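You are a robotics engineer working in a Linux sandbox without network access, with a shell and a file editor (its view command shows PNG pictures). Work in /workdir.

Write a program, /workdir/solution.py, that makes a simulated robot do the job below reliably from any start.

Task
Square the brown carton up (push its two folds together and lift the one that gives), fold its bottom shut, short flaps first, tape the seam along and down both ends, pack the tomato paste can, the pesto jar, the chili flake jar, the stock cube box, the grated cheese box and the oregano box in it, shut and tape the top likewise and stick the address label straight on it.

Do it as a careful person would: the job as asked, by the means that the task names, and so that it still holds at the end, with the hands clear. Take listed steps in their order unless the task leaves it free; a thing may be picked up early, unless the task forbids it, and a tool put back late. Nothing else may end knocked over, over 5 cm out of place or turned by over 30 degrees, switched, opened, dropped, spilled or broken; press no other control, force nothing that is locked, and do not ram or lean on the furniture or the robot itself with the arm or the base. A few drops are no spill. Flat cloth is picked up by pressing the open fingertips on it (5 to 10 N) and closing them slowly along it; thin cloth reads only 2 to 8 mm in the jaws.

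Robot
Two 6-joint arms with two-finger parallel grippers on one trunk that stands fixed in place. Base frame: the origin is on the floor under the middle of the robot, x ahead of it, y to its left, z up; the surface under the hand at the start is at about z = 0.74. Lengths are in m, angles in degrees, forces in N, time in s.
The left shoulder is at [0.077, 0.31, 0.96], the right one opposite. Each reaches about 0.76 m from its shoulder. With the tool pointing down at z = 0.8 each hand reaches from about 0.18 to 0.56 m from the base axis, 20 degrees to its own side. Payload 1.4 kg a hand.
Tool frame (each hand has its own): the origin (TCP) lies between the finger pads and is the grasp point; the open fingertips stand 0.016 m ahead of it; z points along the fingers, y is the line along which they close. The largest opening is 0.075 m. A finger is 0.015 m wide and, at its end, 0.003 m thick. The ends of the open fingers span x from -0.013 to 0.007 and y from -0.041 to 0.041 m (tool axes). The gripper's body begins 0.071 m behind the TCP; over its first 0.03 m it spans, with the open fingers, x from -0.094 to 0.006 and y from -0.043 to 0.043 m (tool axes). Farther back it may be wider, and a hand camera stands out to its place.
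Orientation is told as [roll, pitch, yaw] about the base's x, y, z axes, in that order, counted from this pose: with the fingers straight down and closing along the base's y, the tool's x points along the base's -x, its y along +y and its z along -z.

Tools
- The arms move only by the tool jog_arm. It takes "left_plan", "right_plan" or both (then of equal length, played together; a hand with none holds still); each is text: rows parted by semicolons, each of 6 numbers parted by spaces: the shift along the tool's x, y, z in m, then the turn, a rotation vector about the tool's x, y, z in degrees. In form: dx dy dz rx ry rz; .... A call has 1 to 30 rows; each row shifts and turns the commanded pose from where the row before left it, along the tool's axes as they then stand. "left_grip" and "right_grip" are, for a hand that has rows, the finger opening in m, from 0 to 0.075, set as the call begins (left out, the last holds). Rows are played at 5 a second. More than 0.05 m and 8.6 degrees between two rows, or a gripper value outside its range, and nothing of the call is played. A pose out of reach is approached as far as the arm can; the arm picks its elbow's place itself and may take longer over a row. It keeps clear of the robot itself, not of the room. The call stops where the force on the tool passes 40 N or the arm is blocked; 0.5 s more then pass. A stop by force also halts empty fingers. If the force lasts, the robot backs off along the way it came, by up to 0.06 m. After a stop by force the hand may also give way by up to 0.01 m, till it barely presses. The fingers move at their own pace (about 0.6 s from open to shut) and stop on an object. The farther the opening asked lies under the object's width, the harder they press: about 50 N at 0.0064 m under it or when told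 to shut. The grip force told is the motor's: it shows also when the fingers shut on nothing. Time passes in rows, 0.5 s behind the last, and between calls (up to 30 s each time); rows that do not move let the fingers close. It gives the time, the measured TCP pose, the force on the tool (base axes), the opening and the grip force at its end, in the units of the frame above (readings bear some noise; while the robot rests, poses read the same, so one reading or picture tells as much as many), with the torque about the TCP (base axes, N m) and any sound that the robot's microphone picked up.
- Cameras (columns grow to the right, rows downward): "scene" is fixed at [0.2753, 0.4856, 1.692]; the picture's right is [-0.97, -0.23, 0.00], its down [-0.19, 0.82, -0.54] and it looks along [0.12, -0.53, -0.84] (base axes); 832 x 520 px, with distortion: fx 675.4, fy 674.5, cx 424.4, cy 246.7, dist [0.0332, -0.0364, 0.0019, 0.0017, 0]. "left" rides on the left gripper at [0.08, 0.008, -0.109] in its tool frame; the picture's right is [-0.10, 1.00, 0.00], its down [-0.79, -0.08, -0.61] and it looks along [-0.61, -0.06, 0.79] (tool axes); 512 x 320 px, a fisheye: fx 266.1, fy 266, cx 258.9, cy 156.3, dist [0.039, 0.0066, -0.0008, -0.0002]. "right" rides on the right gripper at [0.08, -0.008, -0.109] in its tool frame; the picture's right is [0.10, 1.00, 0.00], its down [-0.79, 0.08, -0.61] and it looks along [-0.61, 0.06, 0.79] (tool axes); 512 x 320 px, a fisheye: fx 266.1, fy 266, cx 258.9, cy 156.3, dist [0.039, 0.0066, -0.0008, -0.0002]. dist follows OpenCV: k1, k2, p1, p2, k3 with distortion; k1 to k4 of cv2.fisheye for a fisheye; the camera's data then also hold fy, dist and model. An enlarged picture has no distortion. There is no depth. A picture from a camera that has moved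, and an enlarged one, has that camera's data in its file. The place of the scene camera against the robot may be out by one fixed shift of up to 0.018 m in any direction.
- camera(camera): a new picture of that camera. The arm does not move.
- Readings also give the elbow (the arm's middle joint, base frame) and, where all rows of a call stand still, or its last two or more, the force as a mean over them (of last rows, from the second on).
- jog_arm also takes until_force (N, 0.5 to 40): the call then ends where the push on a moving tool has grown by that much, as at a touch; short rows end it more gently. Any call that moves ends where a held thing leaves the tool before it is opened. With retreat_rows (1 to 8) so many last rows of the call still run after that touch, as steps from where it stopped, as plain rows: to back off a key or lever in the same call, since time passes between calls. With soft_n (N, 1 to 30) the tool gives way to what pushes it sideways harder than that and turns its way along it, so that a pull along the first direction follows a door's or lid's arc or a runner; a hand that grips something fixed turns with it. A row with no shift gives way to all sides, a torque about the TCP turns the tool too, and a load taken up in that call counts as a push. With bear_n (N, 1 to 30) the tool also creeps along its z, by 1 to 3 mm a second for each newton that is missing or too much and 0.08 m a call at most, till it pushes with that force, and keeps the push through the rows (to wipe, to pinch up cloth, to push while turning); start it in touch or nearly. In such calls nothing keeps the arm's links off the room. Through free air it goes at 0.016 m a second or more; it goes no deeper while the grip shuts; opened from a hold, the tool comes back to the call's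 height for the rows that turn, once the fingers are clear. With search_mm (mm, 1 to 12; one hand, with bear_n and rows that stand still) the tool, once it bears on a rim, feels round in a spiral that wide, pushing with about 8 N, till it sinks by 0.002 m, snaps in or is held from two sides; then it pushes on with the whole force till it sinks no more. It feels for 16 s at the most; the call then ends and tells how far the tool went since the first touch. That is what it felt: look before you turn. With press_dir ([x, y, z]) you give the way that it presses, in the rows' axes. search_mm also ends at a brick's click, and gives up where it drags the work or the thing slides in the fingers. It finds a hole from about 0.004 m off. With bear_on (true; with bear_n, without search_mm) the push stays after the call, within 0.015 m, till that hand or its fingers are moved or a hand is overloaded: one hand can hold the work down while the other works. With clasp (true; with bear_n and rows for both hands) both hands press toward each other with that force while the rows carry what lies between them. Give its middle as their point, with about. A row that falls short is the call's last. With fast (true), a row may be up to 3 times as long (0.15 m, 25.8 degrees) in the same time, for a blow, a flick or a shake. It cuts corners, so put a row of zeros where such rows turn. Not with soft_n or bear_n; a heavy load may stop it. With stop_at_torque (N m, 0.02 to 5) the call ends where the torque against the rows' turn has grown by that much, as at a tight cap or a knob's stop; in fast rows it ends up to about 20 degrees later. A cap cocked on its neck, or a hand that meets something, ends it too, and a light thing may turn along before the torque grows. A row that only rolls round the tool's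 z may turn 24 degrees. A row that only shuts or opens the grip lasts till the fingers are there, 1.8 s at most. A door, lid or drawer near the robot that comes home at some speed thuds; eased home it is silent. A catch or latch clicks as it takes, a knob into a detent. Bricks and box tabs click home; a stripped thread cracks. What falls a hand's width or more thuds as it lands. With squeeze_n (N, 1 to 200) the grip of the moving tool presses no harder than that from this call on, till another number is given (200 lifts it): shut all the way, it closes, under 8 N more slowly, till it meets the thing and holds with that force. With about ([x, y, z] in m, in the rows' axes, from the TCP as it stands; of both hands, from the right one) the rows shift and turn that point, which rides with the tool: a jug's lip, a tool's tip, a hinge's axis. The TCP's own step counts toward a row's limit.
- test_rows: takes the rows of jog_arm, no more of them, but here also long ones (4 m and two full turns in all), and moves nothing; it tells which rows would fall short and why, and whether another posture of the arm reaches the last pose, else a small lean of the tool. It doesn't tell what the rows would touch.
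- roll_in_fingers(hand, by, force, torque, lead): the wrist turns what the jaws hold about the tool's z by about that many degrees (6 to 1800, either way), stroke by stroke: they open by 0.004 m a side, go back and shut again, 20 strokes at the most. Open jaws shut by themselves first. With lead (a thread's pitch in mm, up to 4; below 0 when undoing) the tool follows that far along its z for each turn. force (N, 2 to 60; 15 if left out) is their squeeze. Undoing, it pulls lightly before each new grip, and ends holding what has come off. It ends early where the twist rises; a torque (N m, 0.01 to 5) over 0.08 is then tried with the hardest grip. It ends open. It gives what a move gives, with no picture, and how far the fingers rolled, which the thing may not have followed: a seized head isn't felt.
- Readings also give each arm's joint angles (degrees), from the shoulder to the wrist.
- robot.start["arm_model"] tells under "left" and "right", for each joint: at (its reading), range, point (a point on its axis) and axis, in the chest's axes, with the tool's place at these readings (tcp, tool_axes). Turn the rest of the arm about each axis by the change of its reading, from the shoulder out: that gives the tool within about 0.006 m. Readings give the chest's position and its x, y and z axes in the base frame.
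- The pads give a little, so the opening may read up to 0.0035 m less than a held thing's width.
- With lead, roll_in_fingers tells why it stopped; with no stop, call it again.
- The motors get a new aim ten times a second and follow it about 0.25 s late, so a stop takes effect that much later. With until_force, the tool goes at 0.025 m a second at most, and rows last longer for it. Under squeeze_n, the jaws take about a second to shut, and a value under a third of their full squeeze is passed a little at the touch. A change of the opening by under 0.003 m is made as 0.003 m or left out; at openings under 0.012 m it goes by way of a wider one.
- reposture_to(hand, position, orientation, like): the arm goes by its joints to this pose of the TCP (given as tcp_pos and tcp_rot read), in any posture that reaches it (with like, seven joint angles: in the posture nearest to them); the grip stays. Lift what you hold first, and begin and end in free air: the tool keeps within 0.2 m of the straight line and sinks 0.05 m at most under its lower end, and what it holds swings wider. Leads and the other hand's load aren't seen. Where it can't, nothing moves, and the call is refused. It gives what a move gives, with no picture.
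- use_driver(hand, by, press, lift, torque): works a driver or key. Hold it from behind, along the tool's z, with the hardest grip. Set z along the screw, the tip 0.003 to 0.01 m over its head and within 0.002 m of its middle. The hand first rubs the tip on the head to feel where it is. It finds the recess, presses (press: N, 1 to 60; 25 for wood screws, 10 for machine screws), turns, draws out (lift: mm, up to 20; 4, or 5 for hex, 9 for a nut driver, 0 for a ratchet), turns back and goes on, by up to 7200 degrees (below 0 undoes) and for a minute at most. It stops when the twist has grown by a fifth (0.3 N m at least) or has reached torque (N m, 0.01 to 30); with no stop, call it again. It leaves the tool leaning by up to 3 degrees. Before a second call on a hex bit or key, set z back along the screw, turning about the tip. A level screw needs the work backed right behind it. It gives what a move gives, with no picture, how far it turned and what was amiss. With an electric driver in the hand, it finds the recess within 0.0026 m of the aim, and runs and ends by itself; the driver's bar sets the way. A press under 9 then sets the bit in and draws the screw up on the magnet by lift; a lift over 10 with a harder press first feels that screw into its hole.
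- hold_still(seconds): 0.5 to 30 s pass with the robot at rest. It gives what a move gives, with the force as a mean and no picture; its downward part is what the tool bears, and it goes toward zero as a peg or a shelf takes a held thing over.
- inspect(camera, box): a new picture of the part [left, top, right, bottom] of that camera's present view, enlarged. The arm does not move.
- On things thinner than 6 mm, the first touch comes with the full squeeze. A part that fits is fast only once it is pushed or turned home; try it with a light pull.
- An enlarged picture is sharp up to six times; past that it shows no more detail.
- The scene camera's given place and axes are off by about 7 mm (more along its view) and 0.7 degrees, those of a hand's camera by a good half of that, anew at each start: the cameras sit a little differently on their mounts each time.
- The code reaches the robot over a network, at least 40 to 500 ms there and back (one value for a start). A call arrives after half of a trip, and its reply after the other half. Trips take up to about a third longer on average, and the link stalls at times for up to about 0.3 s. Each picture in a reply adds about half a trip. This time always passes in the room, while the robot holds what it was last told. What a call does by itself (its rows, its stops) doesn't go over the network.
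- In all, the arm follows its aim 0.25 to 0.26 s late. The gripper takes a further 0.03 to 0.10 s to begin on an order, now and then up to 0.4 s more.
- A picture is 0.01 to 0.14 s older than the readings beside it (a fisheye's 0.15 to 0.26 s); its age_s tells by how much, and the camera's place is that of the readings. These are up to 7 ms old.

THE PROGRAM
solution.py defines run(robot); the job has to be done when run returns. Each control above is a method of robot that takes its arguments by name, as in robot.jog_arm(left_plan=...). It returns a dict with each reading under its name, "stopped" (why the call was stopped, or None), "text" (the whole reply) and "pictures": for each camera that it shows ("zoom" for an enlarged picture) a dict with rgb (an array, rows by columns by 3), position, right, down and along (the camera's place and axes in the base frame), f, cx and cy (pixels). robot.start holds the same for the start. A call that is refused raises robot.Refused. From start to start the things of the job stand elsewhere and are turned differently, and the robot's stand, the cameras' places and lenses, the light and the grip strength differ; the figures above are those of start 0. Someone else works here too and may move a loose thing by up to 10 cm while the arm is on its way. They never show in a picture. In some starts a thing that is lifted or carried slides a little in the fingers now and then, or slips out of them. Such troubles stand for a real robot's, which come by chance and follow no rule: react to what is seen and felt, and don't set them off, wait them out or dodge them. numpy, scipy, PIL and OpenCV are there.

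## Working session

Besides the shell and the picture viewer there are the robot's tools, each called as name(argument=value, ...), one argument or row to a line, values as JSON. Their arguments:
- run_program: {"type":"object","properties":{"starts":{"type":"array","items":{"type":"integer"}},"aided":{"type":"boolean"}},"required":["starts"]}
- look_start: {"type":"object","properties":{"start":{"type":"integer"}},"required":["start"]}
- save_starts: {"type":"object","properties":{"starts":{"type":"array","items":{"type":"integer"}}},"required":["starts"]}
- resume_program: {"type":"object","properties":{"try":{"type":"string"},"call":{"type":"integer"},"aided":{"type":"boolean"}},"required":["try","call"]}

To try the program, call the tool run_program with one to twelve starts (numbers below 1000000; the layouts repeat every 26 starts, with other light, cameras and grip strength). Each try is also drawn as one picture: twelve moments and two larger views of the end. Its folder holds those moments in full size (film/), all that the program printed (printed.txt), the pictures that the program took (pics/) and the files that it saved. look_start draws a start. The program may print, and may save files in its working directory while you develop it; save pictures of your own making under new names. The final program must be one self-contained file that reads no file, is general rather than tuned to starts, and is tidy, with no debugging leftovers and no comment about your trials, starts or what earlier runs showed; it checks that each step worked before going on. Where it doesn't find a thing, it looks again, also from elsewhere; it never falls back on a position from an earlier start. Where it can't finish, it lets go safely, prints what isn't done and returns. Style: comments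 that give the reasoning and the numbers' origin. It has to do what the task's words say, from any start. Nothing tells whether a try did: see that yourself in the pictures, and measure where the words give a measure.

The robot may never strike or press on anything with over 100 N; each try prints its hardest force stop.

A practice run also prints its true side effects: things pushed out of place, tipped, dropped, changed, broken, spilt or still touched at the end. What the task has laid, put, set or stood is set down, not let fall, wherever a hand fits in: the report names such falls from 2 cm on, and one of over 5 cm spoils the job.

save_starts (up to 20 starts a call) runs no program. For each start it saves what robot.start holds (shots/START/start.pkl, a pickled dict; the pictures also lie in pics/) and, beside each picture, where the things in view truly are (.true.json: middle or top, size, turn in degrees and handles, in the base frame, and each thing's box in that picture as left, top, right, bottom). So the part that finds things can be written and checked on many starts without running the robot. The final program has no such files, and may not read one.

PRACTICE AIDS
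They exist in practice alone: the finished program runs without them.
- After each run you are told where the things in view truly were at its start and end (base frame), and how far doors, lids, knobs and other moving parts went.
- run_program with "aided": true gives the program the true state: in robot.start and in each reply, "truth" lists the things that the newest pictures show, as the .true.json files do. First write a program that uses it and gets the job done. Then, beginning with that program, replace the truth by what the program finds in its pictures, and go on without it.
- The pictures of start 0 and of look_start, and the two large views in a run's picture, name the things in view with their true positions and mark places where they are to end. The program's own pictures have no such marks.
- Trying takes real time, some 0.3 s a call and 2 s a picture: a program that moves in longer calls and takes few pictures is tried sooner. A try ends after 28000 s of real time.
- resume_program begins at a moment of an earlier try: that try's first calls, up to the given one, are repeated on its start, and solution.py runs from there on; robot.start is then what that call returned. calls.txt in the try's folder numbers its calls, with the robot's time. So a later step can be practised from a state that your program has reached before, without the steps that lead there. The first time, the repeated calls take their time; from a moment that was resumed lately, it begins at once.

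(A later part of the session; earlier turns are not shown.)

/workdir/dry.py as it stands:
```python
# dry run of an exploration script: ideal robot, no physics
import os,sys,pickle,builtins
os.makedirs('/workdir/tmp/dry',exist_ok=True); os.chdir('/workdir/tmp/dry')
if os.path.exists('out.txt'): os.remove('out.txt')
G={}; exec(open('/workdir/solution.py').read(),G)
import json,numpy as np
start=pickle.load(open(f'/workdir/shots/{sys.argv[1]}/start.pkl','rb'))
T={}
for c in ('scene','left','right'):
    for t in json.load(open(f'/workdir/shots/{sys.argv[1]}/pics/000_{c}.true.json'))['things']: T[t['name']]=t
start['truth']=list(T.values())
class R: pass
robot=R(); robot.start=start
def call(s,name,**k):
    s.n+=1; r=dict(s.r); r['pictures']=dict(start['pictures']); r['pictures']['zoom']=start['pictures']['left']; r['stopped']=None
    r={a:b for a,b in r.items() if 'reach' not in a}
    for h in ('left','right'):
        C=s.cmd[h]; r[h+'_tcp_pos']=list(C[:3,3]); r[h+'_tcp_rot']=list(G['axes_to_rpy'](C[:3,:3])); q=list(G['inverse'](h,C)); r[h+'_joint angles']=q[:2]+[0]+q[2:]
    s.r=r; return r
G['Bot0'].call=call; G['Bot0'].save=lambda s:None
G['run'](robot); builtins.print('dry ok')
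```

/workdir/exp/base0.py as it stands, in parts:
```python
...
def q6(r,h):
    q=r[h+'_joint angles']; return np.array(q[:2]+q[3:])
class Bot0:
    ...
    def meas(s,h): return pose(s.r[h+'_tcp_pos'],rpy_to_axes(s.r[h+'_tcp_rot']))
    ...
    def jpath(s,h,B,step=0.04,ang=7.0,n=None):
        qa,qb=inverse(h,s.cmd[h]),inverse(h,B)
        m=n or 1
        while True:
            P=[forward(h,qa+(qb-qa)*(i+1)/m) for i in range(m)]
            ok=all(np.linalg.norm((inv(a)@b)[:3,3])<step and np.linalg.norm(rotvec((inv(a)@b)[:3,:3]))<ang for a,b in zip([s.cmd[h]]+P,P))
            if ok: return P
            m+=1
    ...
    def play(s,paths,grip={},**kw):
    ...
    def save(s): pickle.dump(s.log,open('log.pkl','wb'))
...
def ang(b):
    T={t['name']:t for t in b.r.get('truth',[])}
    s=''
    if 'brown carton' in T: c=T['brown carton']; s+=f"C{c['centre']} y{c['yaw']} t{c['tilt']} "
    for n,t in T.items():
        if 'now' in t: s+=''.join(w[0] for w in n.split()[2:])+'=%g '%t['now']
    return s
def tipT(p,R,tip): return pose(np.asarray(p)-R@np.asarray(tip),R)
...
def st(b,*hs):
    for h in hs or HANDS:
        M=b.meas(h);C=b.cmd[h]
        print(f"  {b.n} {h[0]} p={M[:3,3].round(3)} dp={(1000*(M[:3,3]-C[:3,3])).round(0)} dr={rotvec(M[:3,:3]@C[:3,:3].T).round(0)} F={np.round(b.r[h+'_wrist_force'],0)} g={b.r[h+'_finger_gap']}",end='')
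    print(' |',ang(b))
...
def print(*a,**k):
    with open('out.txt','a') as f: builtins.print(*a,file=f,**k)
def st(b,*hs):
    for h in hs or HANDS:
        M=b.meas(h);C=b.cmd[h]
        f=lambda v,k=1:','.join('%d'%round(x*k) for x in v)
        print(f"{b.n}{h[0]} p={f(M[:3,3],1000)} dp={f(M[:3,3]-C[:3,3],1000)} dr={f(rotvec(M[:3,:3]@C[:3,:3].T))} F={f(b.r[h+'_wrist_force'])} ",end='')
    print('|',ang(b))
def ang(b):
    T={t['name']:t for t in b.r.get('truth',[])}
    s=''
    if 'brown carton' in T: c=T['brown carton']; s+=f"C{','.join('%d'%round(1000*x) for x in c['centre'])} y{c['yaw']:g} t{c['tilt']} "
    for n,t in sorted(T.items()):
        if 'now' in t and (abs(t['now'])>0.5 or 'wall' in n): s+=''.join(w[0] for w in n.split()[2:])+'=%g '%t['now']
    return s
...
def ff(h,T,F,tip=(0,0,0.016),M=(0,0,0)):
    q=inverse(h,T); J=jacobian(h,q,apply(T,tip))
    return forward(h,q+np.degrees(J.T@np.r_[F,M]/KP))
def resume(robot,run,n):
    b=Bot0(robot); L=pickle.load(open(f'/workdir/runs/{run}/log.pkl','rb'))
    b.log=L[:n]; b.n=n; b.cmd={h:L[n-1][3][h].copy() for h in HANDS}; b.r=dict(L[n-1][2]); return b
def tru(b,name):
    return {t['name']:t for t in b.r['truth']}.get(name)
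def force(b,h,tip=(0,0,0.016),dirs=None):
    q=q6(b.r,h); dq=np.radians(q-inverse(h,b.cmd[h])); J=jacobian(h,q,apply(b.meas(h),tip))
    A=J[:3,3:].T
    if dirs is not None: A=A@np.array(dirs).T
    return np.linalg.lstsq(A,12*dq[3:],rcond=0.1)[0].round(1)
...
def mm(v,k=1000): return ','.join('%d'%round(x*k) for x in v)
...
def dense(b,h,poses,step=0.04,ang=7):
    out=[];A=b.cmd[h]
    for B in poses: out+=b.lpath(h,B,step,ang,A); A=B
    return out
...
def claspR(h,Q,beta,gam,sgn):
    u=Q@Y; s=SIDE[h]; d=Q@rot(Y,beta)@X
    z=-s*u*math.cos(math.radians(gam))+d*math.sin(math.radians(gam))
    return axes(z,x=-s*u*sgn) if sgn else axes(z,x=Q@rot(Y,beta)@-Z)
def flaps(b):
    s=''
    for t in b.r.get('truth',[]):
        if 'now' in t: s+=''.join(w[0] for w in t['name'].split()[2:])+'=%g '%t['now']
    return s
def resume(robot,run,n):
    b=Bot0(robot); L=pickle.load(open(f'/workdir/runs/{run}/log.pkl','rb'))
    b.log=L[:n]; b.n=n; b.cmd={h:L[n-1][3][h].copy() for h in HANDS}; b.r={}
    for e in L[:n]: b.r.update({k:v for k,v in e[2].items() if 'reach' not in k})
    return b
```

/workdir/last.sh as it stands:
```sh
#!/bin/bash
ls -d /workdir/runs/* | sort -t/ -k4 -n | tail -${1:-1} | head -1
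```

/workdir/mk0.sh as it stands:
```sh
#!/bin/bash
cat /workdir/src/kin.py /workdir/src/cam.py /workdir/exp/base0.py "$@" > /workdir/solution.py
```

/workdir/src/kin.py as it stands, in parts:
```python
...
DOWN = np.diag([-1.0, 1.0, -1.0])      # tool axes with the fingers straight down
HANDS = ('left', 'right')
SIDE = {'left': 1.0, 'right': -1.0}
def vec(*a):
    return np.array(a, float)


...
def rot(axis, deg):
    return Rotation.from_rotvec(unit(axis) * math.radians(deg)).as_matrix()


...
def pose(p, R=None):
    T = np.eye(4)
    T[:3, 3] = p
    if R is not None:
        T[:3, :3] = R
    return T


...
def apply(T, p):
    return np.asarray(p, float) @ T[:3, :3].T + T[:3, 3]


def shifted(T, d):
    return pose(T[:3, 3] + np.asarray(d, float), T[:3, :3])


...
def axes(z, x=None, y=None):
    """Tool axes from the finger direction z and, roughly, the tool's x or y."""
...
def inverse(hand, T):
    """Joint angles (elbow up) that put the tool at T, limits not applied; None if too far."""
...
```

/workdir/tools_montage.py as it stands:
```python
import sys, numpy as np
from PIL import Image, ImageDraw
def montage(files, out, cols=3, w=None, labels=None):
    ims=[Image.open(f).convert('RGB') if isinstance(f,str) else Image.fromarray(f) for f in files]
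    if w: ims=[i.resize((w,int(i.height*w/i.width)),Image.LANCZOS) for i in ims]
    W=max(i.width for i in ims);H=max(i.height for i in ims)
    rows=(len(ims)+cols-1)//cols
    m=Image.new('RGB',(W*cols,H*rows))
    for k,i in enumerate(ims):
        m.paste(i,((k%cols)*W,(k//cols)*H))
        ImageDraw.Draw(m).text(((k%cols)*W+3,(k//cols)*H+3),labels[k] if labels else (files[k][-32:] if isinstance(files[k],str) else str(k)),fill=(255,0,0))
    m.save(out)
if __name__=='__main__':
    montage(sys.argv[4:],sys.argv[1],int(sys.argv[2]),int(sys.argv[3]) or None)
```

View /workdir/tmp/m.png

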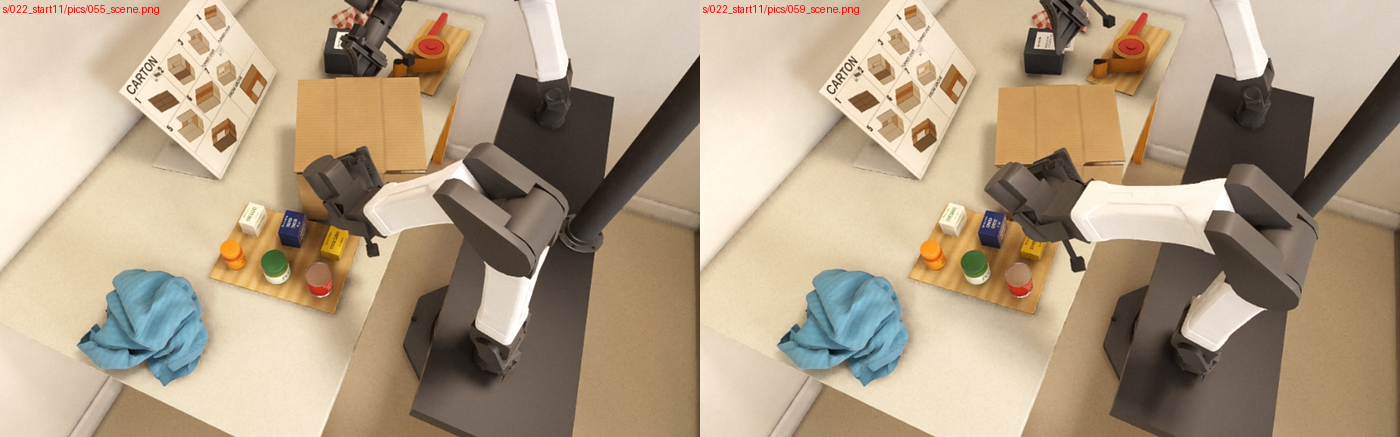

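```bash
cd /workdir; cat > exp/e12.py <<'EOF'
def run(robot):
    b=resume(robot,'020_start11',34); L,R='left','right'
    c=tru(b,'brown carton'); phi0=c['yaw']+90; Q=rot(Z,phi0); u=Q@Y
    C0=vec(*c['centre'][:2],0.828)-0.012*u; C1=vec(0.43,-0.06,0.74+0.085+0.0505); phi1=-7
    tip={L:vec(0.005,0,0.016),R:vec(0.005,0,0.016)}
    def P(h,C,phi,turn,out,F):
        Q=rot(Z,phi); u=Q@Y
        Rm=claspR(h,Q,17+turn,42,1)
        return ff(h,tipT(C+SIDE[h]*u*(0.1235+out),Rm,tip[h]),-SIDE[h]*u*F+Z*F*0.07,tip[h])
    def S(): b.call('camera',camera='scene'); st(b)
    b.play({R:b.jpath(R,pose([0.44,-0.36,1.0],rot(Y,-30)@DOWN))})
    b.play({h:b.jpath(h,shifted(P(h,C0,phi0,0,0.04,0),0.07*Z)) for h in HANDS},grip={L:0.075,R:0.075})
    b.play({h:dense(b,h,[P(h,C0,phi0,0,0.02,0)],0.02) for h in HANDS})
    b.play({h:[P(h,C0,phi0,0,o,F) for o,F in ((0.012,0),(0.006,0),(0,0),(0,3),(0,6),(0,8))] for h in HANDS}); st(b)
    n=5
    b.play({h:[P(h,C0+Z*0.09*(i+1)/n,phi0,0,0,8) for i in range(n)] for h in HANDS}); S()
    n=20
    for k in range(4):
        b.play({h:[P(h,C0+0.09*Z+(C1-C0-0.06*Z)*(i+1)/n,phi0+(phi1-phi0)*(i+1)/n,90*(i+1)/n,0,8) for i in range(5*k,5*k+5)] for h in HANDS}); S()
    n=5
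    b.play({h:[P(h,C1+Z*0.03*(1-(i+1)/n),phi1,90,0,8) for i in range(n)] for h in HANDS}); st(b)
    b.play({h:[P(h,C1,phi1,90,o,F) for o,F in ((0,4),(0,0),(0.015,0),(0.03,0))] for h in HANDS}); st(b)
    b.play({h:b.jpath(h,pose([0.4,-0.06+SIDE[h]*0.26,1.03],rot(Y,-35)@DOWN)) for h in HANDS})
    S(); print(flaps(b))
    b.save()
EOF
./mk0.sh exp/e12.py; python3 dry.py 11
```

```text
dry ok
```

resume_program(
  try="runs/020_start11",
  call=34,
  aided=true,
)

```text
start 11: the program ran to its end; ended at 73 s after 18 calls; force stops 0; side effects: none; picture: runs/023_start11/film.png
truly, at the start (base frame, m): brown carton middle [0.457, -0.085, 0.742], turned -96.0 degrees; tomato paste can middle [0.416, 0.256, 0.78], turned -90.0 degrees; brown carton inside top [0.413, -0.08, 0.828], turned -96.0 degrees; pesto jar middle [0.513, 0.265, 0.782], turned -85.0 degrees; chili flake jar middle [0.611, 0.273, 0.784], turned -80.0 degrees; stock cube box middle [0.425, 0.156, 0.764], turned -86.0 degrees; grated cheese box middle [0.522, 0.165, 0.778], turned -81.0 degrees; oregano box middle [0.62, 0.174, 0.774], turned -87.0 degrees; address label middle [0.625, -0.458, 0.815], turned -74.0 degrees; brown carton front bottom flap middle [0.364, -0.074, 0.742], turned to 0.0 degrees (shut 90.0, open 0.0); brown carton left bottom flap middle [0.371, -0.04, 0.749], turned to 0.0 degrees (shut 90.0, open 0.0); brown carton back bottom flap middle [0.345, -0.243, 0.752], turned to 0.0 degrees (shut 90.0, open 0.0); brown carton left wall middle [0.461, -0.05, 0.749], turned to 2.0 degrees (shut 90.0, open 0.0); brown carton back wall middle [0.438, -0.254, 0.752], turned to 178.0 degrees (shut 90.0, open 0.0); brown carton left top flap middle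 [0.55, -0.06, 0.749], turned to 0.0 degrees (shut 90.0, open 0.0); brown carton front top flap middle [0.55, -0.095, 0.742], turned to 0.0 degrees (shut 90.0, open 0.0)
truly, at the end (base frame, m): brown carton middle [0.45, -0.034, 0.742], turned -100.0 degrees; tomato paste can middle [0.416, 0.256, 0.78], turned -90.0 degrees; brown carton inside top [0.406, -0.026, 0.828], turned -100.0 degrees; pesto jar middle [0.513, 0.265, 0.782], turned -85.0 degrees; chili flake jar middle [0.611, 0.273, 0.784], turned -80.0 degrees; stock cube box middle [0.425, 0.156, 0.764], turned -86.0 degrees; grated cheese box middle [0.522, 0.165, 0.778], turned -81.0 degrees; oregano box middle [0.62, 0.174, 0.774], turned -87.0 degrees; address label middle [0.625, -0.458, 0.815], turned -74.0 degrees; brown carton left bottom flap middle [0.378, 0.083, 0.827], turned to 0.1 degrees (shut 90.0, open 0.0); brown carton left wall middle [0.467, 0.067, 0.827], turned to 77.0 degrees (shut 90.0, open 0.0); brown carton right wall middle [0.426, -0.173, 0.826], turned to 77.0 degrees (shut 90.0, open 0.0); brown carton right bottom flap middle [0.337, -0.157, 0.826], turned to 0.1 degrees (shut 90.0, open 0.0); brown carton right top flap middle [0.514, -0.188, 0.826], turned to -0.0 degrees (shut 90.0, open 0.0); brown carton back wall middle [0.443, -0.071, 0.911], turned to 103.0 degrees (shut 90.0, open 0.0); brown carton back bottom flap middle [0.351, -0.055, 0.911], turned to 0.0 degrees (shut 90.0, open 0.0)
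truly, parts that move: brown carton front bottom flap turns from 90 (shut) to 0 (open) degrees: 0 at the start, 0 to 0 on the way, 0 at the end; brown carton left bottom flap turns from 90 (shut) to 0 (open) degrees: 0 at the start, 0 to 0.1 on the way, 0.1 at the end; brown carton back bottom flap turns from 90 (shut) to 0 (open) degrees: 0 at the start, 0 to 0 on the way, 0 at the end; brown carton left wall turns from 90 (shut) to 0 (open) degrees: 2 at the start, 2 to 90.7 on the way, 77 at the end; brown carton back wall turns from 90 (shut) to 0 (open) degrees: 178 at the start, 89.3 to 178 on the way, 103 at the end; brown carton left top flap turns from 90 (shut) to 0 (open) degrees: 0 at the start, 0 to 0.1 on the way, 0.1 at the end; brown carton front top flap turns from 90 (shut) to 0 (open) degrees: 0 at the start, 0 to 0 on the way, 0 at the end; brown carton back top flap turns from 90 (shut) to 0 (open) degrees: 0 at the start, 0 to 0 on the way, 0 at the end
```

```bash
cd /workdir; d=$(./last.sh); cat $d/out.txt | cut -c1-250; rm -f tmp/m.png; python3 tools_montage.py tmp/m.png 3 480 $(ls $d/pics/*scene.png | tail -6)
```

```text
38l p=463,-2,832 dp=11,8,-4 dr=0,1,4 F=-1,7,2 38r p=425,-274,833 dp=4,-5,-1 dr=-1,0,-2 F=-1,-5,-2 | C452,-141,742 y-98 t0 bw=89.4 lw=90.6 rw=90.6 
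40l p=463,-2,921 dp=12,7,-5 dr=0,1,4 F=1,7,-4 40r p=427,-275,921 dp=6,-5,-3 dr=-1,1,-2 F=-2,-5,-2 | C452,-142,830 y-98 t0 bw=89.3 lw=90.7 rw=90.7 
42l p=451,12,926 dp=2,2,-2 dr=0,0,1 F=-2,4,2 42r p=418,-249,924 dp=0,0,-2 dr=-1,0,0 F=-1,-3,-1 | C448,-118,775 y-95 t16 bw=107.1 lw=72.9 rw=72.9 
44l p=449,33,926 dp=0,4,-2 dr=0,0,0 F=-2,2,0 44r p=417,-230,924 dp=0,0,-3 dr=-1,0,0 F=-3,0,0 | C452,-91,768 y-94 t13 bw=106.3 lw=73.7 rw=73.7 
46l p=449,51,925 dp=1,1,-1 dr=0,-1,0 F=-3,2,1 46r p=418,-212,923 dp=1,-2,-2 dr=-1,0,0 F=-3,-1,0 | bw=107.2 lw=72.8 rw=72.8 
48l p=454,67,931 dp=4,-2,9 dr=-3,-1,1 F=-4,0,2 48r p=417,-191,920 dp=-1,0,-2 dr=-1,0,0 F=-2,-1,1 | bw=111.5 lw=68.5 rw=68.5 
49l p=451,70,895 dp=2,0,3 dr=-1,0,1 F=2,2,1 49r p=418,-191,889 dp=0,0,-3 dr=-1,0,0 F=-1,-2,0 | bw=116.5 lw=63.5 rw=63.5 
50l p=454,107,881 dp=1,0,-1 dr=-1,0,0 F=-3,-1,0 50r p=412,-227,881 dp=1,1,-1 dr=0,0,0 F=-2,1,0 | bw=103 lw=77 rw=77 
52l p=402,200,1026 dp=2,0,-4 dr=0,0,0 F=1,0,0 52r p=401,-318,1029 dp=1,2,-1 dr=0,0,0 F=2,-1,2 | bw=103 lw=77 rw=77 
lbf=0.1 lw=77 rw=77 rbf=0.1 rtf=-0 bw=103 bbf=0 ltf=0.1 
```

View /workdir/tmp/m.png

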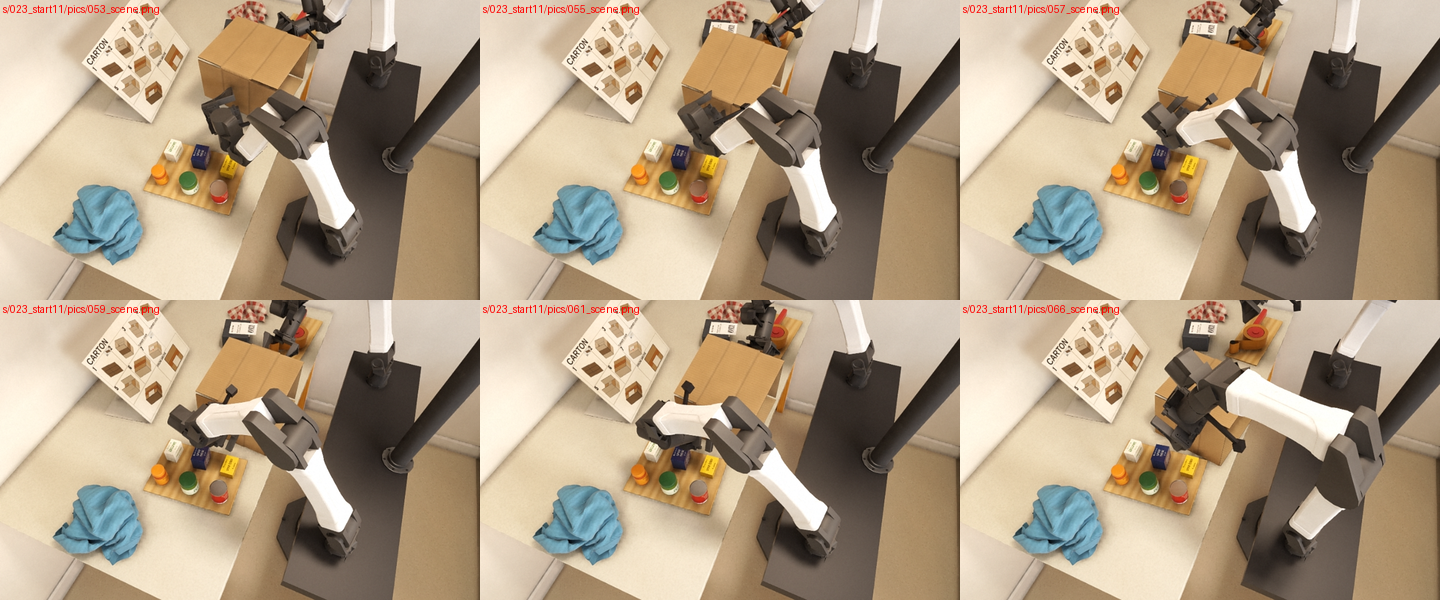

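```bash
cd /workdir; cat > exp/e13.py <<'EOF'
def run(robot):
    b=resume(robot,'023_start11',40); L,R='left','right'
    phi0=-7; Q=rot(Z,phi0); u=Q@Y
    C0=vec(0.454,-0.129,0.828+0.09)-0.012*u
    tip={L:vec(0.005,0,0.016),R:vec(0.005,0,0.016)}
    def P(h,C,turn,out,F):
        Rm=claspR(h,Q,17+turn,42,1)
        return ff(h,tipT(C+SIDE[h]*u*(0.1235+out),Rm,tip[h]),-SIDE[h]*u*F+Z*F*0.07,tip[h])
    def S():
        T={t['name']:t for t in b.r['truth']}; w=T.get('brown carton right wall') or T.get('brown carton left wall')
        print(b.n,force(b,L,tip[L]),force(b,R,tip[R]),ang(b),w['centre'],w['axis'])
    b.call('hold_still',seconds=6); S()
    b.play({h:[P(h,C0+u*0.01*i,0,0,8) for i in range(1,5)] for h in HANDS}); S()
    C0=C0+0.04*u
    for t in (2,4,6,9,12,16,20,25):
        b.play({h:[P(h,C0,t,0,8)] for h in HANDS}); S()
    b.save()
EOF
./mk0.sh exp/e13.py; python3 dry.py 11
```

```text
dry ok
```

resume_program(
  try="runs/023_start11",
  call=40,
  aided=true,
)

```text
start 11: the program ran to its end; ended at 72 s after 10 calls; force stops 0; side effects: parcel right is still touched; parcel left is still touched; picture: runs/024_start11/film.png
truly, at the start (base frame, m): brown carton middle [0.457, -0.085, 0.742], turned -96.0 degrees; tomato paste can middle [0.416, 0.256, 0.78], turned -90.0 degrees; brown carton inside top [0.413, -0.08, 0.828], turned -96.0 degrees; pesto jar middle [0.513, 0.265, 0.782], turned -85.0 degrees; chili flake jar middle [0.611, 0.273, 0.784], turned -80.0 degrees; stock cube box middle [0.425, 0.156, 0.764], turned -86.0 degrees; grated cheese box middle [0.522, 0.165, 0.778], turned -81.0 degrees; oregano box middle [0.62, 0.174, 0.774], turned -87.0 degrees; address label middle [0.625, -0.458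, 0.815], turned -74.0 degrees; brown carton front bottom flap middle [0.364, -0.074, 0.742], turned to 0.0 degrees (shut 90.0, open 0.0); brown carton left bottom flap middle [0.371, -0.04, 0.749], turned to 0.0 degrees (shut 90.0, open 0.0); brown carton back bottom flap middle [0.345, -0.243, 0.752], turned to 0.0 degrees (shut 90.0, open 0.0); brown carton left wall middle [0.461, -0.05, 0.749], turned to 2.0 degrees (shut 90.0, open 0.0); brown carton back wall middle [0.438, -0.254, 0.752], turned to 178.0 degrees (shut 90.0, open 0.0); brown carton left top flap middle [0.55, -0.06, 0.749], turned to 0.0 degrees (shut 90.0, open 0.0); brown carton front top flap middle [0.55, -0.095, 0.742], turned to 0.0 degrees (shut 90.0, open 0.0)
truly, at the end (base frame, m): brown carton middle [0.462, -0.101, 0.774], turned -96.0 degrees; tomato paste can middle [0.416, 0.256, 0.78], turned -90.0 degrees; pesto jar middle [0.513, 0.265, 0.782], turned -85.0 degrees; chili flake jar middle [0.611, 0.273, 0.784], turned -80.0 degrees; stock cube box middle [0.425, 0.156, 0.764], turned -86.0 degrees; grated cheese box middle [0.522, 0.165, 0.778], turned -81.0 degrees; oregano box middle [0.62, 0.174, 0.774], turned -87.0 degrees; address label middle [0.625, -0.458, 0.815], turned -74.0 degrees; brown carton right wall middle [0.449, -0.218, 0.894], turned to 74.0 degrees (shut 90.0, open 0.0); brown carton right bottom flap middle [0.36, -0.208, 0.894], turned to 0.0 degrees (shut 90.0, open 0.0); brown carton left wall middle [0.474, 0.016, 0.829], turned to 74.0 degrees (shut 90.0, open 0.0); brown carton left bottom flap middle [0.385, 0.025, 0.829], turned to 0.0 degrees (shut 90.0, open 0.0); brown carton right top flap middle [0.538, -0.227, 0.894], turned to -0.0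 degrees (shut 90.0, open 0.0); brown carton left top flap middle [0.564, 0.006, 0.829], turned to 0.1 degrees (shut 90.0, open 0.0); brown carton back wall middle [0.462, -0.101, 0.948], turned to 106.0 degrees (shut 90.0, open 0.0); brown carton back bottom flap middle [0.368, -0.091, 0.948], turned to 0.0 degrees (shut 90.0, open 0.0)
truly, parts that move: brown carton front bottom flap turns from 90 (shut) to 0 (open) degrees: 0 at the start, 0 to 0 on the way, 0 at the end; brown carton left bottom flap turns from 90 (shut) to 0 (open) degrees: 0 at the start, 0 to 0 on the way, 0 at the end; brown carton back bottom flap turns from 90 (shut) to 0 (open) degrees: 0 at the start, 0 to 0 on the way, 0 at the end; brown carton left wall turns from 90 (shut) to 0 (open) degrees: 2 at the start, 2 to 91.7 on the way, 74 at the end; brown carton back wall turns from 90 (shut) to 0 (open) degrees: 178 at the start, 88.3 to 178 on the way, 106 at the end; brown carton left top flap turns from 90 (shut) to 0 (open) degrees: 0 at the start, 0 to 0.1 on the way, 0.1 at the end; brown carton front top flap turns from 90 (shut) to 0 (open) degrees: 0 at the start, 0 to 0 on the way, 0 at the end; brown carton back top flap turns from 90 (shut) to 0 (open) degrees: 0 at the start, 0 to 0 on the way, 0 at the end
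```

```bash
cd /workdir; d=$(./last.sh); cat $d/out.txt | cut -c1-250
```

```text
41 [3.2 1.  0.3] [ 0.2 -0.6 -3.9] C453,-142,830 y-98 t0 bw=89.3 lw=90.7 rw=90.7  [0.436, -0.262, 0.917] [-0.99, 0.14, 0.0]
42 [3.8 1.2 0.5] [ 1.5 -1.  -1. ] C457,-101,830 y-99 t0 bw=89.1 lw=90.9 rw=90.9  [0.437, -0.22, 0.917] [-0.99, 0.16, 0.0]
43 [3.9 1.3 0. ] [ 1.5 -1.  -1.2] C453,-101,830 y-99 t2 bw=88.7 lw=91.4 rw=91.4  [0.438, -0.22, 0.916] [-0.99, 0.16, 0.04]
44 [3.7 1.2 0.5] [ 1.2 -1.  -1.7] C451,-101,830 y-99 t4 bw=88.4 lw=91.6 rw=91.6  [0.439, -0.221, 0.916] [-0.99, 0.15, 0.07]
45 [ 3.2  1.1 -0.3] [ 1.6 -1.2 -1.4] C448,-101,830 y-99 t6 bw=88.3 lw=91.7 rw=91.7  [0.438, -0.221, 0.916] [-0.98, 0.15, 0.11]
46 [1.  0.1 0.8] [ 1.3 -1.  -1.1] C454,-107,781 y-101 t19 bw=105.9 lw=74.1 rw=74.1  [0.432, -0.216, 0.906] [-0.98, 0.19, -0.01]
47 [ 0.5 -0.   0.9] [ 1.  -0.5  0.1] C452,-106,781 y-101 t19 bw=106.7 lw=73.3 rw=73.3  [0.432, -0.216, 0.907] [-0.98, 0.18, 0.0]
48 [0.6 0.  0.4] [ 0.4 -0.3 -0.1] C462,-101,776 y-96 t17 bw=107 lw=73 rw=73  [0.45, -0.217, 0.898] [-0.99, 0.1, 0.0]
49 [ 0.8 -0.   0.8] [-0.5 -0.1 -1.1] C462,-101,775 y-96 t16 bw=106 lw=74 rw=74  [0.449, -0.218, 0.894] [-0.99, 0.11, 0.0]
50 [0.8 0.  0.4] [ 0.2 -0.2 -0.2] C462,-101,774 y-96 t16 bw=106 lw=74 rw=74  [0.449, -0.218, 0.894] [-0.99, 0.11, 0.0]
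```

```bash
cd /workdir; cat > exp/e13.py <<'EOF'
def run(robot):
    b=resume(robot,'023_start11',40); L,R='left','right'
    phi0=-7; Q=rot(Z,phi0); u=Q@Y
    C0=vec(0.454,-0.129,0.828+0.09)-0.012*u
    tip={L:vec(0.005,0,0.016),R:vec(0.005,0,0.016)}
    def P(h,C,turn,out,F):
        Rm=claspR(h,Q,17+turn,42,1)
        return ff(h,tipT(C+SIDE[h]*u*(0.1235+out),Rm,tip[h]),-SIDE[h]*u*F+Z*0.5,tip[h])
    def S():
        T={t['name']:t for t in b.r['truth']}; w=T.get('brown carton right wall') or T.get('brown carton left wall')
        print(b.n,[(q6(b.r,h)-inverse(h,b.cmd[h]))[3:].round(1) for h in HANDS],b.r['left_wrist_force'],b.r['right_wrist_force'],w['now'],w['centre'],w['axis'])
    b.play({h:[P(h,C0,0,0,F) for F in (10,12,14)] for h in HANDS}); S()
    for t in (4,8,12,16,20,25,30,36,42,48,54,60,66,72,78,84,90):
        b.play({h:[P(h,C0+u*0.06*t/90,t,0,14)] for h in HANDS}); S()
    b.call('camera',camera='scene')
    b.save()
EOF
./mk0.sh exp/e13.py; python3 dry.py 11
```

```text
dry ok
```

resume_program(
  try="runs/023_start11",
  call=40,
  aided=true,
)

```text
start 11: the program ran to its end; ended at 74 s after 19 calls; force stops 0; side effects: none; picture: runs/025_start11/film.png
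truly, at the start (base frame, m): brown carton middle [0.457, -0.085, 0.742], turned -96.0 degrees; tomato paste can middle [0.416, 0.256, 0.78], turned -90.0 degrees; brown carton inside top [0.413, -0.08, 0.828], turned -96.0 degrees; pesto jar middle [0.513, 0.265, 0.782], turned -85.0 degrees; chili flake jar middle [0.611, 0.273, 0.784], turned -80.0 degrees; stock cube box middle [0.425, 0.156, 0.764], turned -86.0 degrees; grated cheese box middle [0.522, 0.165, 0.778], turned -81.0 degrees; oregano box middle [0.62, 0.174, 0.774], turned -87.0 degrees; address label middle [0.625, -0.458, 0.815], turned -74.0 degrees; brown carton front bottom flap middle [0.364, -0.074, 0.742], turned to 0.0 degrees (shut 90.0, open 0.0); brown carton left bottom flap middle [0.371, -0.04, 0.749], turned to 0.0 degrees (shut 90.0, open 0.0); brown carton back bottom flap middle [0.345, -0.243, 0.752], turned to 0.0 degrees (shut 90.0, open 0.0); brown carton left wall middle [0.461, -0.05, 0.749], turned to 2.0 degrees (shut 90.0, open 0.0); brown carton back wall middle [0.438, -0.254, 0.752], turned to 178.0 degrees (shut 90.0, open 0.0); brown carton left top flap middle [0.55, -0.06, 0.749], turned to 0.0 degrees (shut 90.0, open 0.0); brown carton front top flap middle [0.55, -0.095, 0.742], turned to 0.0 degrees (shut 90.0, open 0.0)
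truly, at the end (base frame, m): tomato paste can middle [0.416, 0.256, 0.78], turned -90.0 degrees; pesto jar middle [0.513, 0.265, 0.782], turned -85.0 degrees; chili flake jar middle [0.611, 0.273, 0.784], turned -80.0 degrees; stock cube box middle [0.425, 0.156, 0.764], turned -86.0 degrees; grated cheese box middle [0.522, 0.165, 0.778], turned -81.0 degrees; oregano box middle [0.62, 0.174, 0.774], turned -87.0 degrees; address label middle [0.625, -0.458, 0.815], turned -74.0 degrees; brown carton back wall middle [0.471, -0.108, 0.909], turned to 106.4 degrees (shut 90.0, open 0.0); brown carton left wall middle [0.487, 0.037, 0.826], turned to 73.6 degrees (shut 90.0, open 0.0); brown carton right wall middle [0.459, -0.205, 0.825], turned to 73.6 degrees (shut 90.0, open 0.0); brown carton left bottom flap middle [0.398, 0.047, 0.826], turned to 0.3 degrees (shut 90.0, open 0.0); brown carton back bottom flap middle [0.377, -0.097, 0.909], turned to 0.1 degrees (shut 90.0, open 0.0); brown carton right bottom flap middle [0.37, -0.194, 0.825], turned to 1.3 degrees (shut 90.0, open 0.0); brown carton back top flap middle [0.564, -0.119, 0.908], turned to 0.1 degrees (shut 90.0, open 0.0); brown carton left top flap middle [0.577, 0.027, 0.826], turned to 0.0 degrees (shut 90.0, open 0.0); brown carton right top flap middle [0.549, -0.215, 0.825], turned to -0.0 degrees (shut 90.0, open 0.0)
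truly, parts that move: brown carton front bottom flap turns from 90 (shut) to 0 (open) degrees: 0 at the start, 0 to 0.1 on the way, 0.1 at the end; brown carton left bottom flap turns from 90 (shut) to 0 (open) degrees: 0 at the start, 0 to 0.3 on the way, 0.3 at the end; brown carton back bottom flap turns from 90 (shut) to 0 (open) degrees: 0 at the start, 0 to 0.1 on the way, 0.1 at the end; brown carton left wall turns from 90 (shut) to 0 (open) degrees: 2 at the start, 2 to 90.7 on the way, 73.6 at the end; brown carton back wall turns from 90 (shut) to 0 (open) degrees: 178 at the start, 89.3 to 178 on the way, 106.4 at the end; brown carton left top flap turns from 90 (shut) to 0 (open) degrees: 0 at the start, 0 to 0 on the way, 0 at the end; brown carton front top flap turns from 90 (shut) to 0 (open) degrees: 0 at the start, 0 to 0 on the way, 0 at the end; brown carton right wall turns from 90 (shut) to 0 (open) degrees: 90.7 at the start, 64.9 to 90.7 on the way, 73.6 at the end
```

```bash
cd /workdir; d=$(./last.sh); cat $d/out.txt | cut -c1-250 | sed 's/array//g'
```

```text
41 [([-0.4,  5.2,  2. ]), ([ 0.7,  3.2, -0.2])] [5.5, 8.8, -2.1] [-1.5, -9.7, -3.0] 90.7 [0.432, -0.259, 0.917] [-0.99, 0.16, 0.01]
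42 [([-0.9,  3.2,  1.1]), ([0.6, 1.7, 0.1])] [2.3, 4.7, -1.5] [-1.4, -3.3, 0.9] 71.2 [0.429, -0.252, 0.918] [-0.96, 0.29, -0.01]
43 [([-0.2,  1.4, -0.4]), ([-0.9,  0.8,  0.2])] [-0.3, 2.9, -2.2] [1.2, -5.2, -1.5] 70.1 [0.431, -0.249, 0.92] [-0.97, 0.25, 0.0]
44 [([-0.6,  1.4, -0.3]), ([-2. ,  0.5, -0. ])] [4.0, 2.0, -2.2] [0.1, -6.4, 0.5] 70.1 [0.433, -0.247, 0.922] [-0.97, 0.24, 0.0]
45 [([-0.4,  1.8, -0.5]), ([-2.6,  0.6,  0.4])] [1.1, 3.7, -1.6] [0.4, -4.3, 0.2] 69.7 [0.436, -0.244, 0.922] [-0.98, 0.22, 0.0]
46 [([-0.8,  0.7, -0.1]), ([-0.2,  0.6, -0.3])] [-0.6, 1.5, -1.9] [-0.3, -1.7, -1.5] 65.4 [0.465, -0.239, 0.922] [-1.0, 0.09, 0.0]
47 [([-1.1,  0. ,  0.3]), ([ 0.2,  0.5, -0.4])] [-2.1, 0.3, -0.9] [-1.4, -0.7, -0.7] 64.9 [0.463, -0.236, 0.925] [-0.99, 0.1, 0.0]
48 [([-0.4, -0.2, -0. ]), ([-0.5,  0.3, -0.1])] [-0.8, 0.7, -1.8] [-1.3, -2.5, 1.2] 65.5 [0.459, -0.234, 0.925] [-0.99, 0.12, 0.0]
49 [([-1.2,  0. ,  0.2]), ([ 0.5,  0.3, -0.8])] [-3.6, 2.6, 0.2] [-2.7, 0.0, 0.9] 65.6 [0.458, -0.231, 0.928] [-0.99, 0.13, 0.0]
50 [([-0.7, -0.1,  0. ]), ([ 0.8,  0.2, -1.2])] [-4.7, 1.6, 0.0] [-3.2, 0.0, -0.6] 65.8 [0.473, -0.224, 0.907] [-1.0, 0.06, 0.0]
51 [([-0.6,  0. ,  0.2]), ([-0.2,  0.3, -0.4])] [-1.4, 1.4, -1.1] [-3.1, 0.4, 0.3] 66.0 [0.469, -0.221, 0.907] [-1.0, 0.08, 0.0]
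52 [([-0.5,  0. , -0. ]), ([-0.6,  0.9, -0.1])] [-2.1, 1.2, -0.7] [-2.2, -1.1, -0.9] 65.9 [0.476, -0.209, 0.889] [-1.0, 0.05, 0.0]
53 [([-1.2,  0.1,  0.2]), ([-0.1,  0.9, -0.2])] [0.2, 1.7, -2.3] [2.2, -2.9, 0.0] 67.5 [0.471, -0.207, 0.887] [-1.0, 0.07, 0.0]
54 [([-1.4,  0.2,  0.3]), ([-0.2,  0.9, -0.1])] [-4.0, 0.9, -0.3] [-4.1, 0.2, 0.0] 70.3 [0.469, -0.199, 0.87] [-1.0, 0.08, 0.0]
55 [([-1.3, -0.3,  0.3]), ([-0.1,  0.5, -0.3])] [-4.8, -0.3, 0.4] [-3.7, 0.9, 0.4] 73.6 [0.459, -0.205, 0.825] [-0.99, 0.11, 0.0]
56 [([-1.3, -0.2,  0.4]), ([ 0.4,  0.3, -0.4])] [-4.6, -0.1, -0.3] [-2.8, 0.7, 0.8] 73.6 [0.459, -0.205, 0.825] [-0.99, 0.11, 0.0]
57 [([-1.2, -0.2,  0.2]), ([ 0.6,  0. , -0.6])] [-3.9, 0.0, -0.5] [-4.5, 0.6, 0.4] 73.6 [0.459, -0.205, 0.825] [-0.99, 0.11, 0.0]
58 [([-1.3, -0.1,  0.3]), ([ 0.1,  0. , -0.1])] [2.5, -0.4, -0.1] [-1.9, 1.0, 1.4] 73.6 [0.459, -0.205, 0.825] [-0.99, 0.11, 0.0]
```

```bash
cd /workdir; cat > exp/e14.py <<'EOF'
def run(robot):
    b=Bot0(robot); L,R='left','right'
    tip=vec(0.005,0,0.016)
    def S(t): print(t,b.n,(q6(b.r,R)-inverse(R,b.cmd[R]))[3:].round(1),b.r['right_wrist_force'],mm(apply(b.meas(R),tip)),ang(b))
    TL=tipT([0.39,0.09,0.752],DOWN,(0,0,0.016))
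    b.play({L:b.jpath(L,shifted(TL,0.1*Z))},grip={L:0.075})
    b.play({L:dense(b,L,[shifted(TL,0.01*Z),ff(L,shifted(TL,-0.005*Z),-20*Z)],0.02)}); st(b,L)
    for name,Rm,g in (('vert',DOWN,0),('tilt42',axes(vec(math.sin(math.radians(-20)),0,-1),x=-X),0),('side',rot(X,40)@DOWN,0),('edge',rot(X,40)@rot(Z,-90)@DOWN,0.075)):
        p=vec(0.39,-0.2,0.7535)
        b.play({R:b.jpath(R,tipT(p+0.06*Z,Rm,tip))},grip={R:g})
        b.play({R:dense(b,R,[tipT(p+0.01*Z,Rm,tip)],0.02)}); S(name)
        b.play({R:[ff(R,tipT(p-0.002*Z,Rm,tip),-F*Z,tip) for F in (0,4,8)]}); S('press')
        d=X if name in('side','edge') else Y
        for k in (1,2,3):
            b.play({R:[ff(R,tipT(p-0.002*Z+d*0.005*(3*k-i),Rm,tip),-8*Z,tip) for i in (2,1,0)]}); S('drag%d'%(15*k))
        b.play({R:dense(b,R,[shifted(b.cmd[R],0.06*Z)])})
    b.save()
EOF
./mk0.sh exp/e14.py; python3 dry.py 24
```

```text
dry ok
```

run_program(
  starts=[24],
  aided=true,
)

```text
start 24: the program ran to its end; ended at 47 s after 30 calls; force stops 0; side effects: parcel left is still touched; parcel label feed is still touched; picture: runs/026_start24/film.png
truly, at the start (base frame, m): brown carton middle [0.39, 0.01, 0.742], turned -90.0 degrees; tomato paste can middle [0.317, 0.31, 0.78], turned -95.0 degrees; brown carton inside top [0.345, 0.01, 0.828], turned -90.0 degrees; pesto jar middle [0.415, 0.31, 0.782], turned -90.0 degrees; chili flake jar middle [0.513, 0.31, 0.784], turned -85.0 degrees; stock cube box middle [0.317, 0.21, 0.764], turned -91.0 degrees; grated cheese box middle [0.415, 0.21, 0.778], turned -86.0 degrees; oregano box middle [0.513, 0.21, 0.774], turned -92.0 degrees; address label middle [0.504, -0.395, 0.815], turned -90.0 degrees; brown carton front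 bottom flap middle [0.296, 0.01, 0.742], turned to 0.0 degrees (shut 90.0, open 0.0); brown carton left bottom flap middle [0.3, 0.045, 0.749], turned to 0.0 degrees (shut 90.0, open 0.0); goods board middle [0.415, 0.26, 0.744], turned -90.0 degrees; brown carton back bottom flap middle [0.296, -0.16, 0.752], turned to 0.0 degrees (shut 90.0, open 0.0); brown carton left wall middle [0.39, 0.045, 0.749], turned to 2.0 degrees (shut 90.0, open 0.0); brown carton right bottom flap middle [0.3, -0.195, 0.745], turned to -0.0 degrees (shut 90.0, open 0.0); brown carton back wall middle [0.39, -0.16, 0.752], turned to 178.0 degrees (shut 90.0, open 0.0)
truly, at the end (base frame, m): brown carton middle [0.391, 0.009, 0.742], turned -89.0 degrees; tomato paste can middle [0.317, 0.31, 0.78], turned -95.0 degrees; brown carton inside top [0.347, 0.008, 0.828], turned -89.0 degrees; pesto jar middle [0.415, 0.31, 0.782], turned -90.0 degrees; chili flake jar middle [0.513, 0.31, 0.784], turned -85.0 degrees; stock cube box middle [0.317, 0.21, 0.764], turned -91.0 degrees; grated cheese box middle [0.415, 0.21, 0.778], turned -86.0 degrees; oregano box middle [0.513, 0.21, 0.774], turned -92.0 degrees; address label middle [0.504, -0.396, 0.815], turned -90.0 degrees; brown carton left wall middle [0.391, 0.044, 0.748], turned to 2.0 degrees (shut 90.0, open 0.0); brown carton right wall middle [0.397, -0.196, 0.745], turned to 2.0 degrees (shut 90.0, open 0.0); brown carton back wall middle [0.396, -0.161, 0.752], turned to 178.0 degrees (shut 90.0, open 0.0); brown carton left top flap middle [0.48, 0.047, 0.748], turned to 0.0 degrees (shut 90.0, open 0.0); brown carton back top flap middle [0.49, -0.158, 0.751], turned to 0.4 degrees (shut 90.0, open 0.0); brown carton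 left bottom flap middle [0.301, 0.042, 0.748], turned to 0.0 degrees (shut 90.0, open 0.0); brown carton front top flap middle [0.485, 0.012, 0.742], turned to 0.1 degrees (shut 90.0, open 0.0)
truly, parts that move: brown carton front bottom flap turns from 90 (shut) to 0 (open) degrees: 0 at the start, 0 to 0 on the way, 0 at the end; brown carton left bottom flap turns from 90 (shut) to 0 (open) degrees: 0 at the start, 0 to 0 on the way, 0 at the end; brown carton back bottom flap turns from 90 (shut) to 0 (open) degrees: 0 at the start, 0 to 0 on the way, 0 at the end; brown carton left wall turns from 90 (shut) to 0 (open) degrees: 2 at the start, 2 to 2 on the way, 2 at the end; brown carton right bottom flap turns from 90 (shut) to 0 (open) degrees: -0 at the start, -0 to -0 on the way, -0 at the end; brown carton back wall turns from 90 (shut) to 0 (open) degrees: 178 at the start, 178 to 178 on the way, 178 at the end; brown carton left top flap turns from 90 (shut) to 0 (open) degrees: 0 at the start, 0 to 0 on the way, 0 at the end; brown carton front top flap turns from 90 (shut) to 0 (open) degrees: 0 at the start, 0 to 0.1 on the way, 0.1 at the end
```

```bash
cd /workdir; d=$(./last.sh); cat $d/out.txt | cut -c1-150 | sed 's/array//g'
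```

```text
2l p=393,89,765 dp=-7,-2,13 dr=-1,2,0 F=0,3,22 | C390,10,742 y-90 t0 bw=178 lw=2 
vert 4 [-0.5  0.4  0.2] [-0.1, 0.6, 0.7] 390,-200,763 C390,10,742 y-90 t0 bw=178 lw=2 rw=2 
press 5 [ 1.7 -0.1  0.1] [0.9, -0.2, 11.2] 390,-201,752 C390,10,742 y-90 t0 bw=178 lw=2 rw=2 
drag15 6 [ 2.4  2.5 -0.9] [-1.3, -4.4, 7.1] 389,-198,752 C390,10,742 y-90 t0 bw=178 lw=2 rw=2 
drag30 7 [ 3.1  4.1 -1.3] [-1.6, -5.4, 6.1] 389,-189,752 C390,10,742 y-90 t0 bw=178 lw=2 rw=2 
drag45 8 [ 3.2  4.1 -1.3] [-3.2, -7.3, 7.6] 389,-175,752 C390,10,742 y-90 t0 bw=178 lw=2 rw=2 
tilt42 11 [-0.2  0.2  0.3] [1.6, -0.9, 0.3] 390,-200,764 C390,10,742 y-90 t0 bw=178 lw=2 rw=2 
press 12 [ 5.  -0.7  0. ] [5.0, 0.8, 13.2] 392,-201,754 C390,10,742 y-90 t0 bw=178 lw=2 rw=2 
drag15 13 [ 5.5  1.9 -0.9] [-0.6, -4.2, 12.9] 392,-197,754 C390,10,742 y-90 t0 bw=178 lw=2 rw=2 
drag30 14 [ 6.2  5.1 -2. ] [2.2, -7.0, 11.8] 391,-196,754 C390,10,742 y-90 t0 bw=178 lw=2 rw=2 
drag45 15 [ 6.6  5.4 -2.2] [-2.3, -8.7, 9.8] 390,-183,755 C390,10,742 y-90 t0 bw=178 lw=2 rw=2 
side 18 [-0.   0.3  0.3] [-2.7, 0.7, 1.1] 391,-200,764 C390,10,742 y-90 t0 bw=178 lw=2 rw=2 
press 19 [ 1.9 -3.6  1.1] [-1.6, -0.5, 9.4] 391,-202,750 C390,10,742 y-90 t0 bw=178 lw=2 rw=2 
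drag15 20 [ 4.8 -3.2  1.1] [-6.3, -0.3, 6.3] 392,-203,751 C390,10,742 y-90 t0 bw=178 lw=2 rw=2 
drag30 21 [ 6.6 -2.8  1. ] [-8.0, 0.4, 9.4] 399,-202,752 C390,10,742 y-90 t0 bw=178 lw=2 rw=2 
drag45 22 [ 7.1 -2.6  0.9] [-9.7, 0.3, 7.5] 413,-204,752 C391,10,742 y-90 t0 bw=178 lw=2 rw=2 
edge 25 [-0.5  0.1  0.2] [-1.1, 1.1, 1.6] 392,-199,764 C391,10,742 y-90 t0 bw=178 lw=2 rw=2 
press 26 [ 2.1 -6.2  0.8] [4.4, -2.0, 13.9] 391,-199,755 C391,10,742 y-90 t0 bw=178 lw=2 rw=2 
drag15 27 [ 5.2 -6.1 -1.2] [-9.6, -6.6, 16.2] 393,-199,756 C391,10,742 y-89 t0 bw=178 lw=2 rw=2 
drag30 28 [ 7.  -5.7 -2.5] [-12.7, -2.6, 17.3] 399,-198,757 C391,10,742 y-89 t0 bw=178 lw=2 rw=2 
drag45 29 [ 7.7 -5.6 -3. ] [-13.1, -0.6, 15.6] 412,-197,757 C391,9,742 y-89 t0 bw=178 lw=2 rw=2 
```

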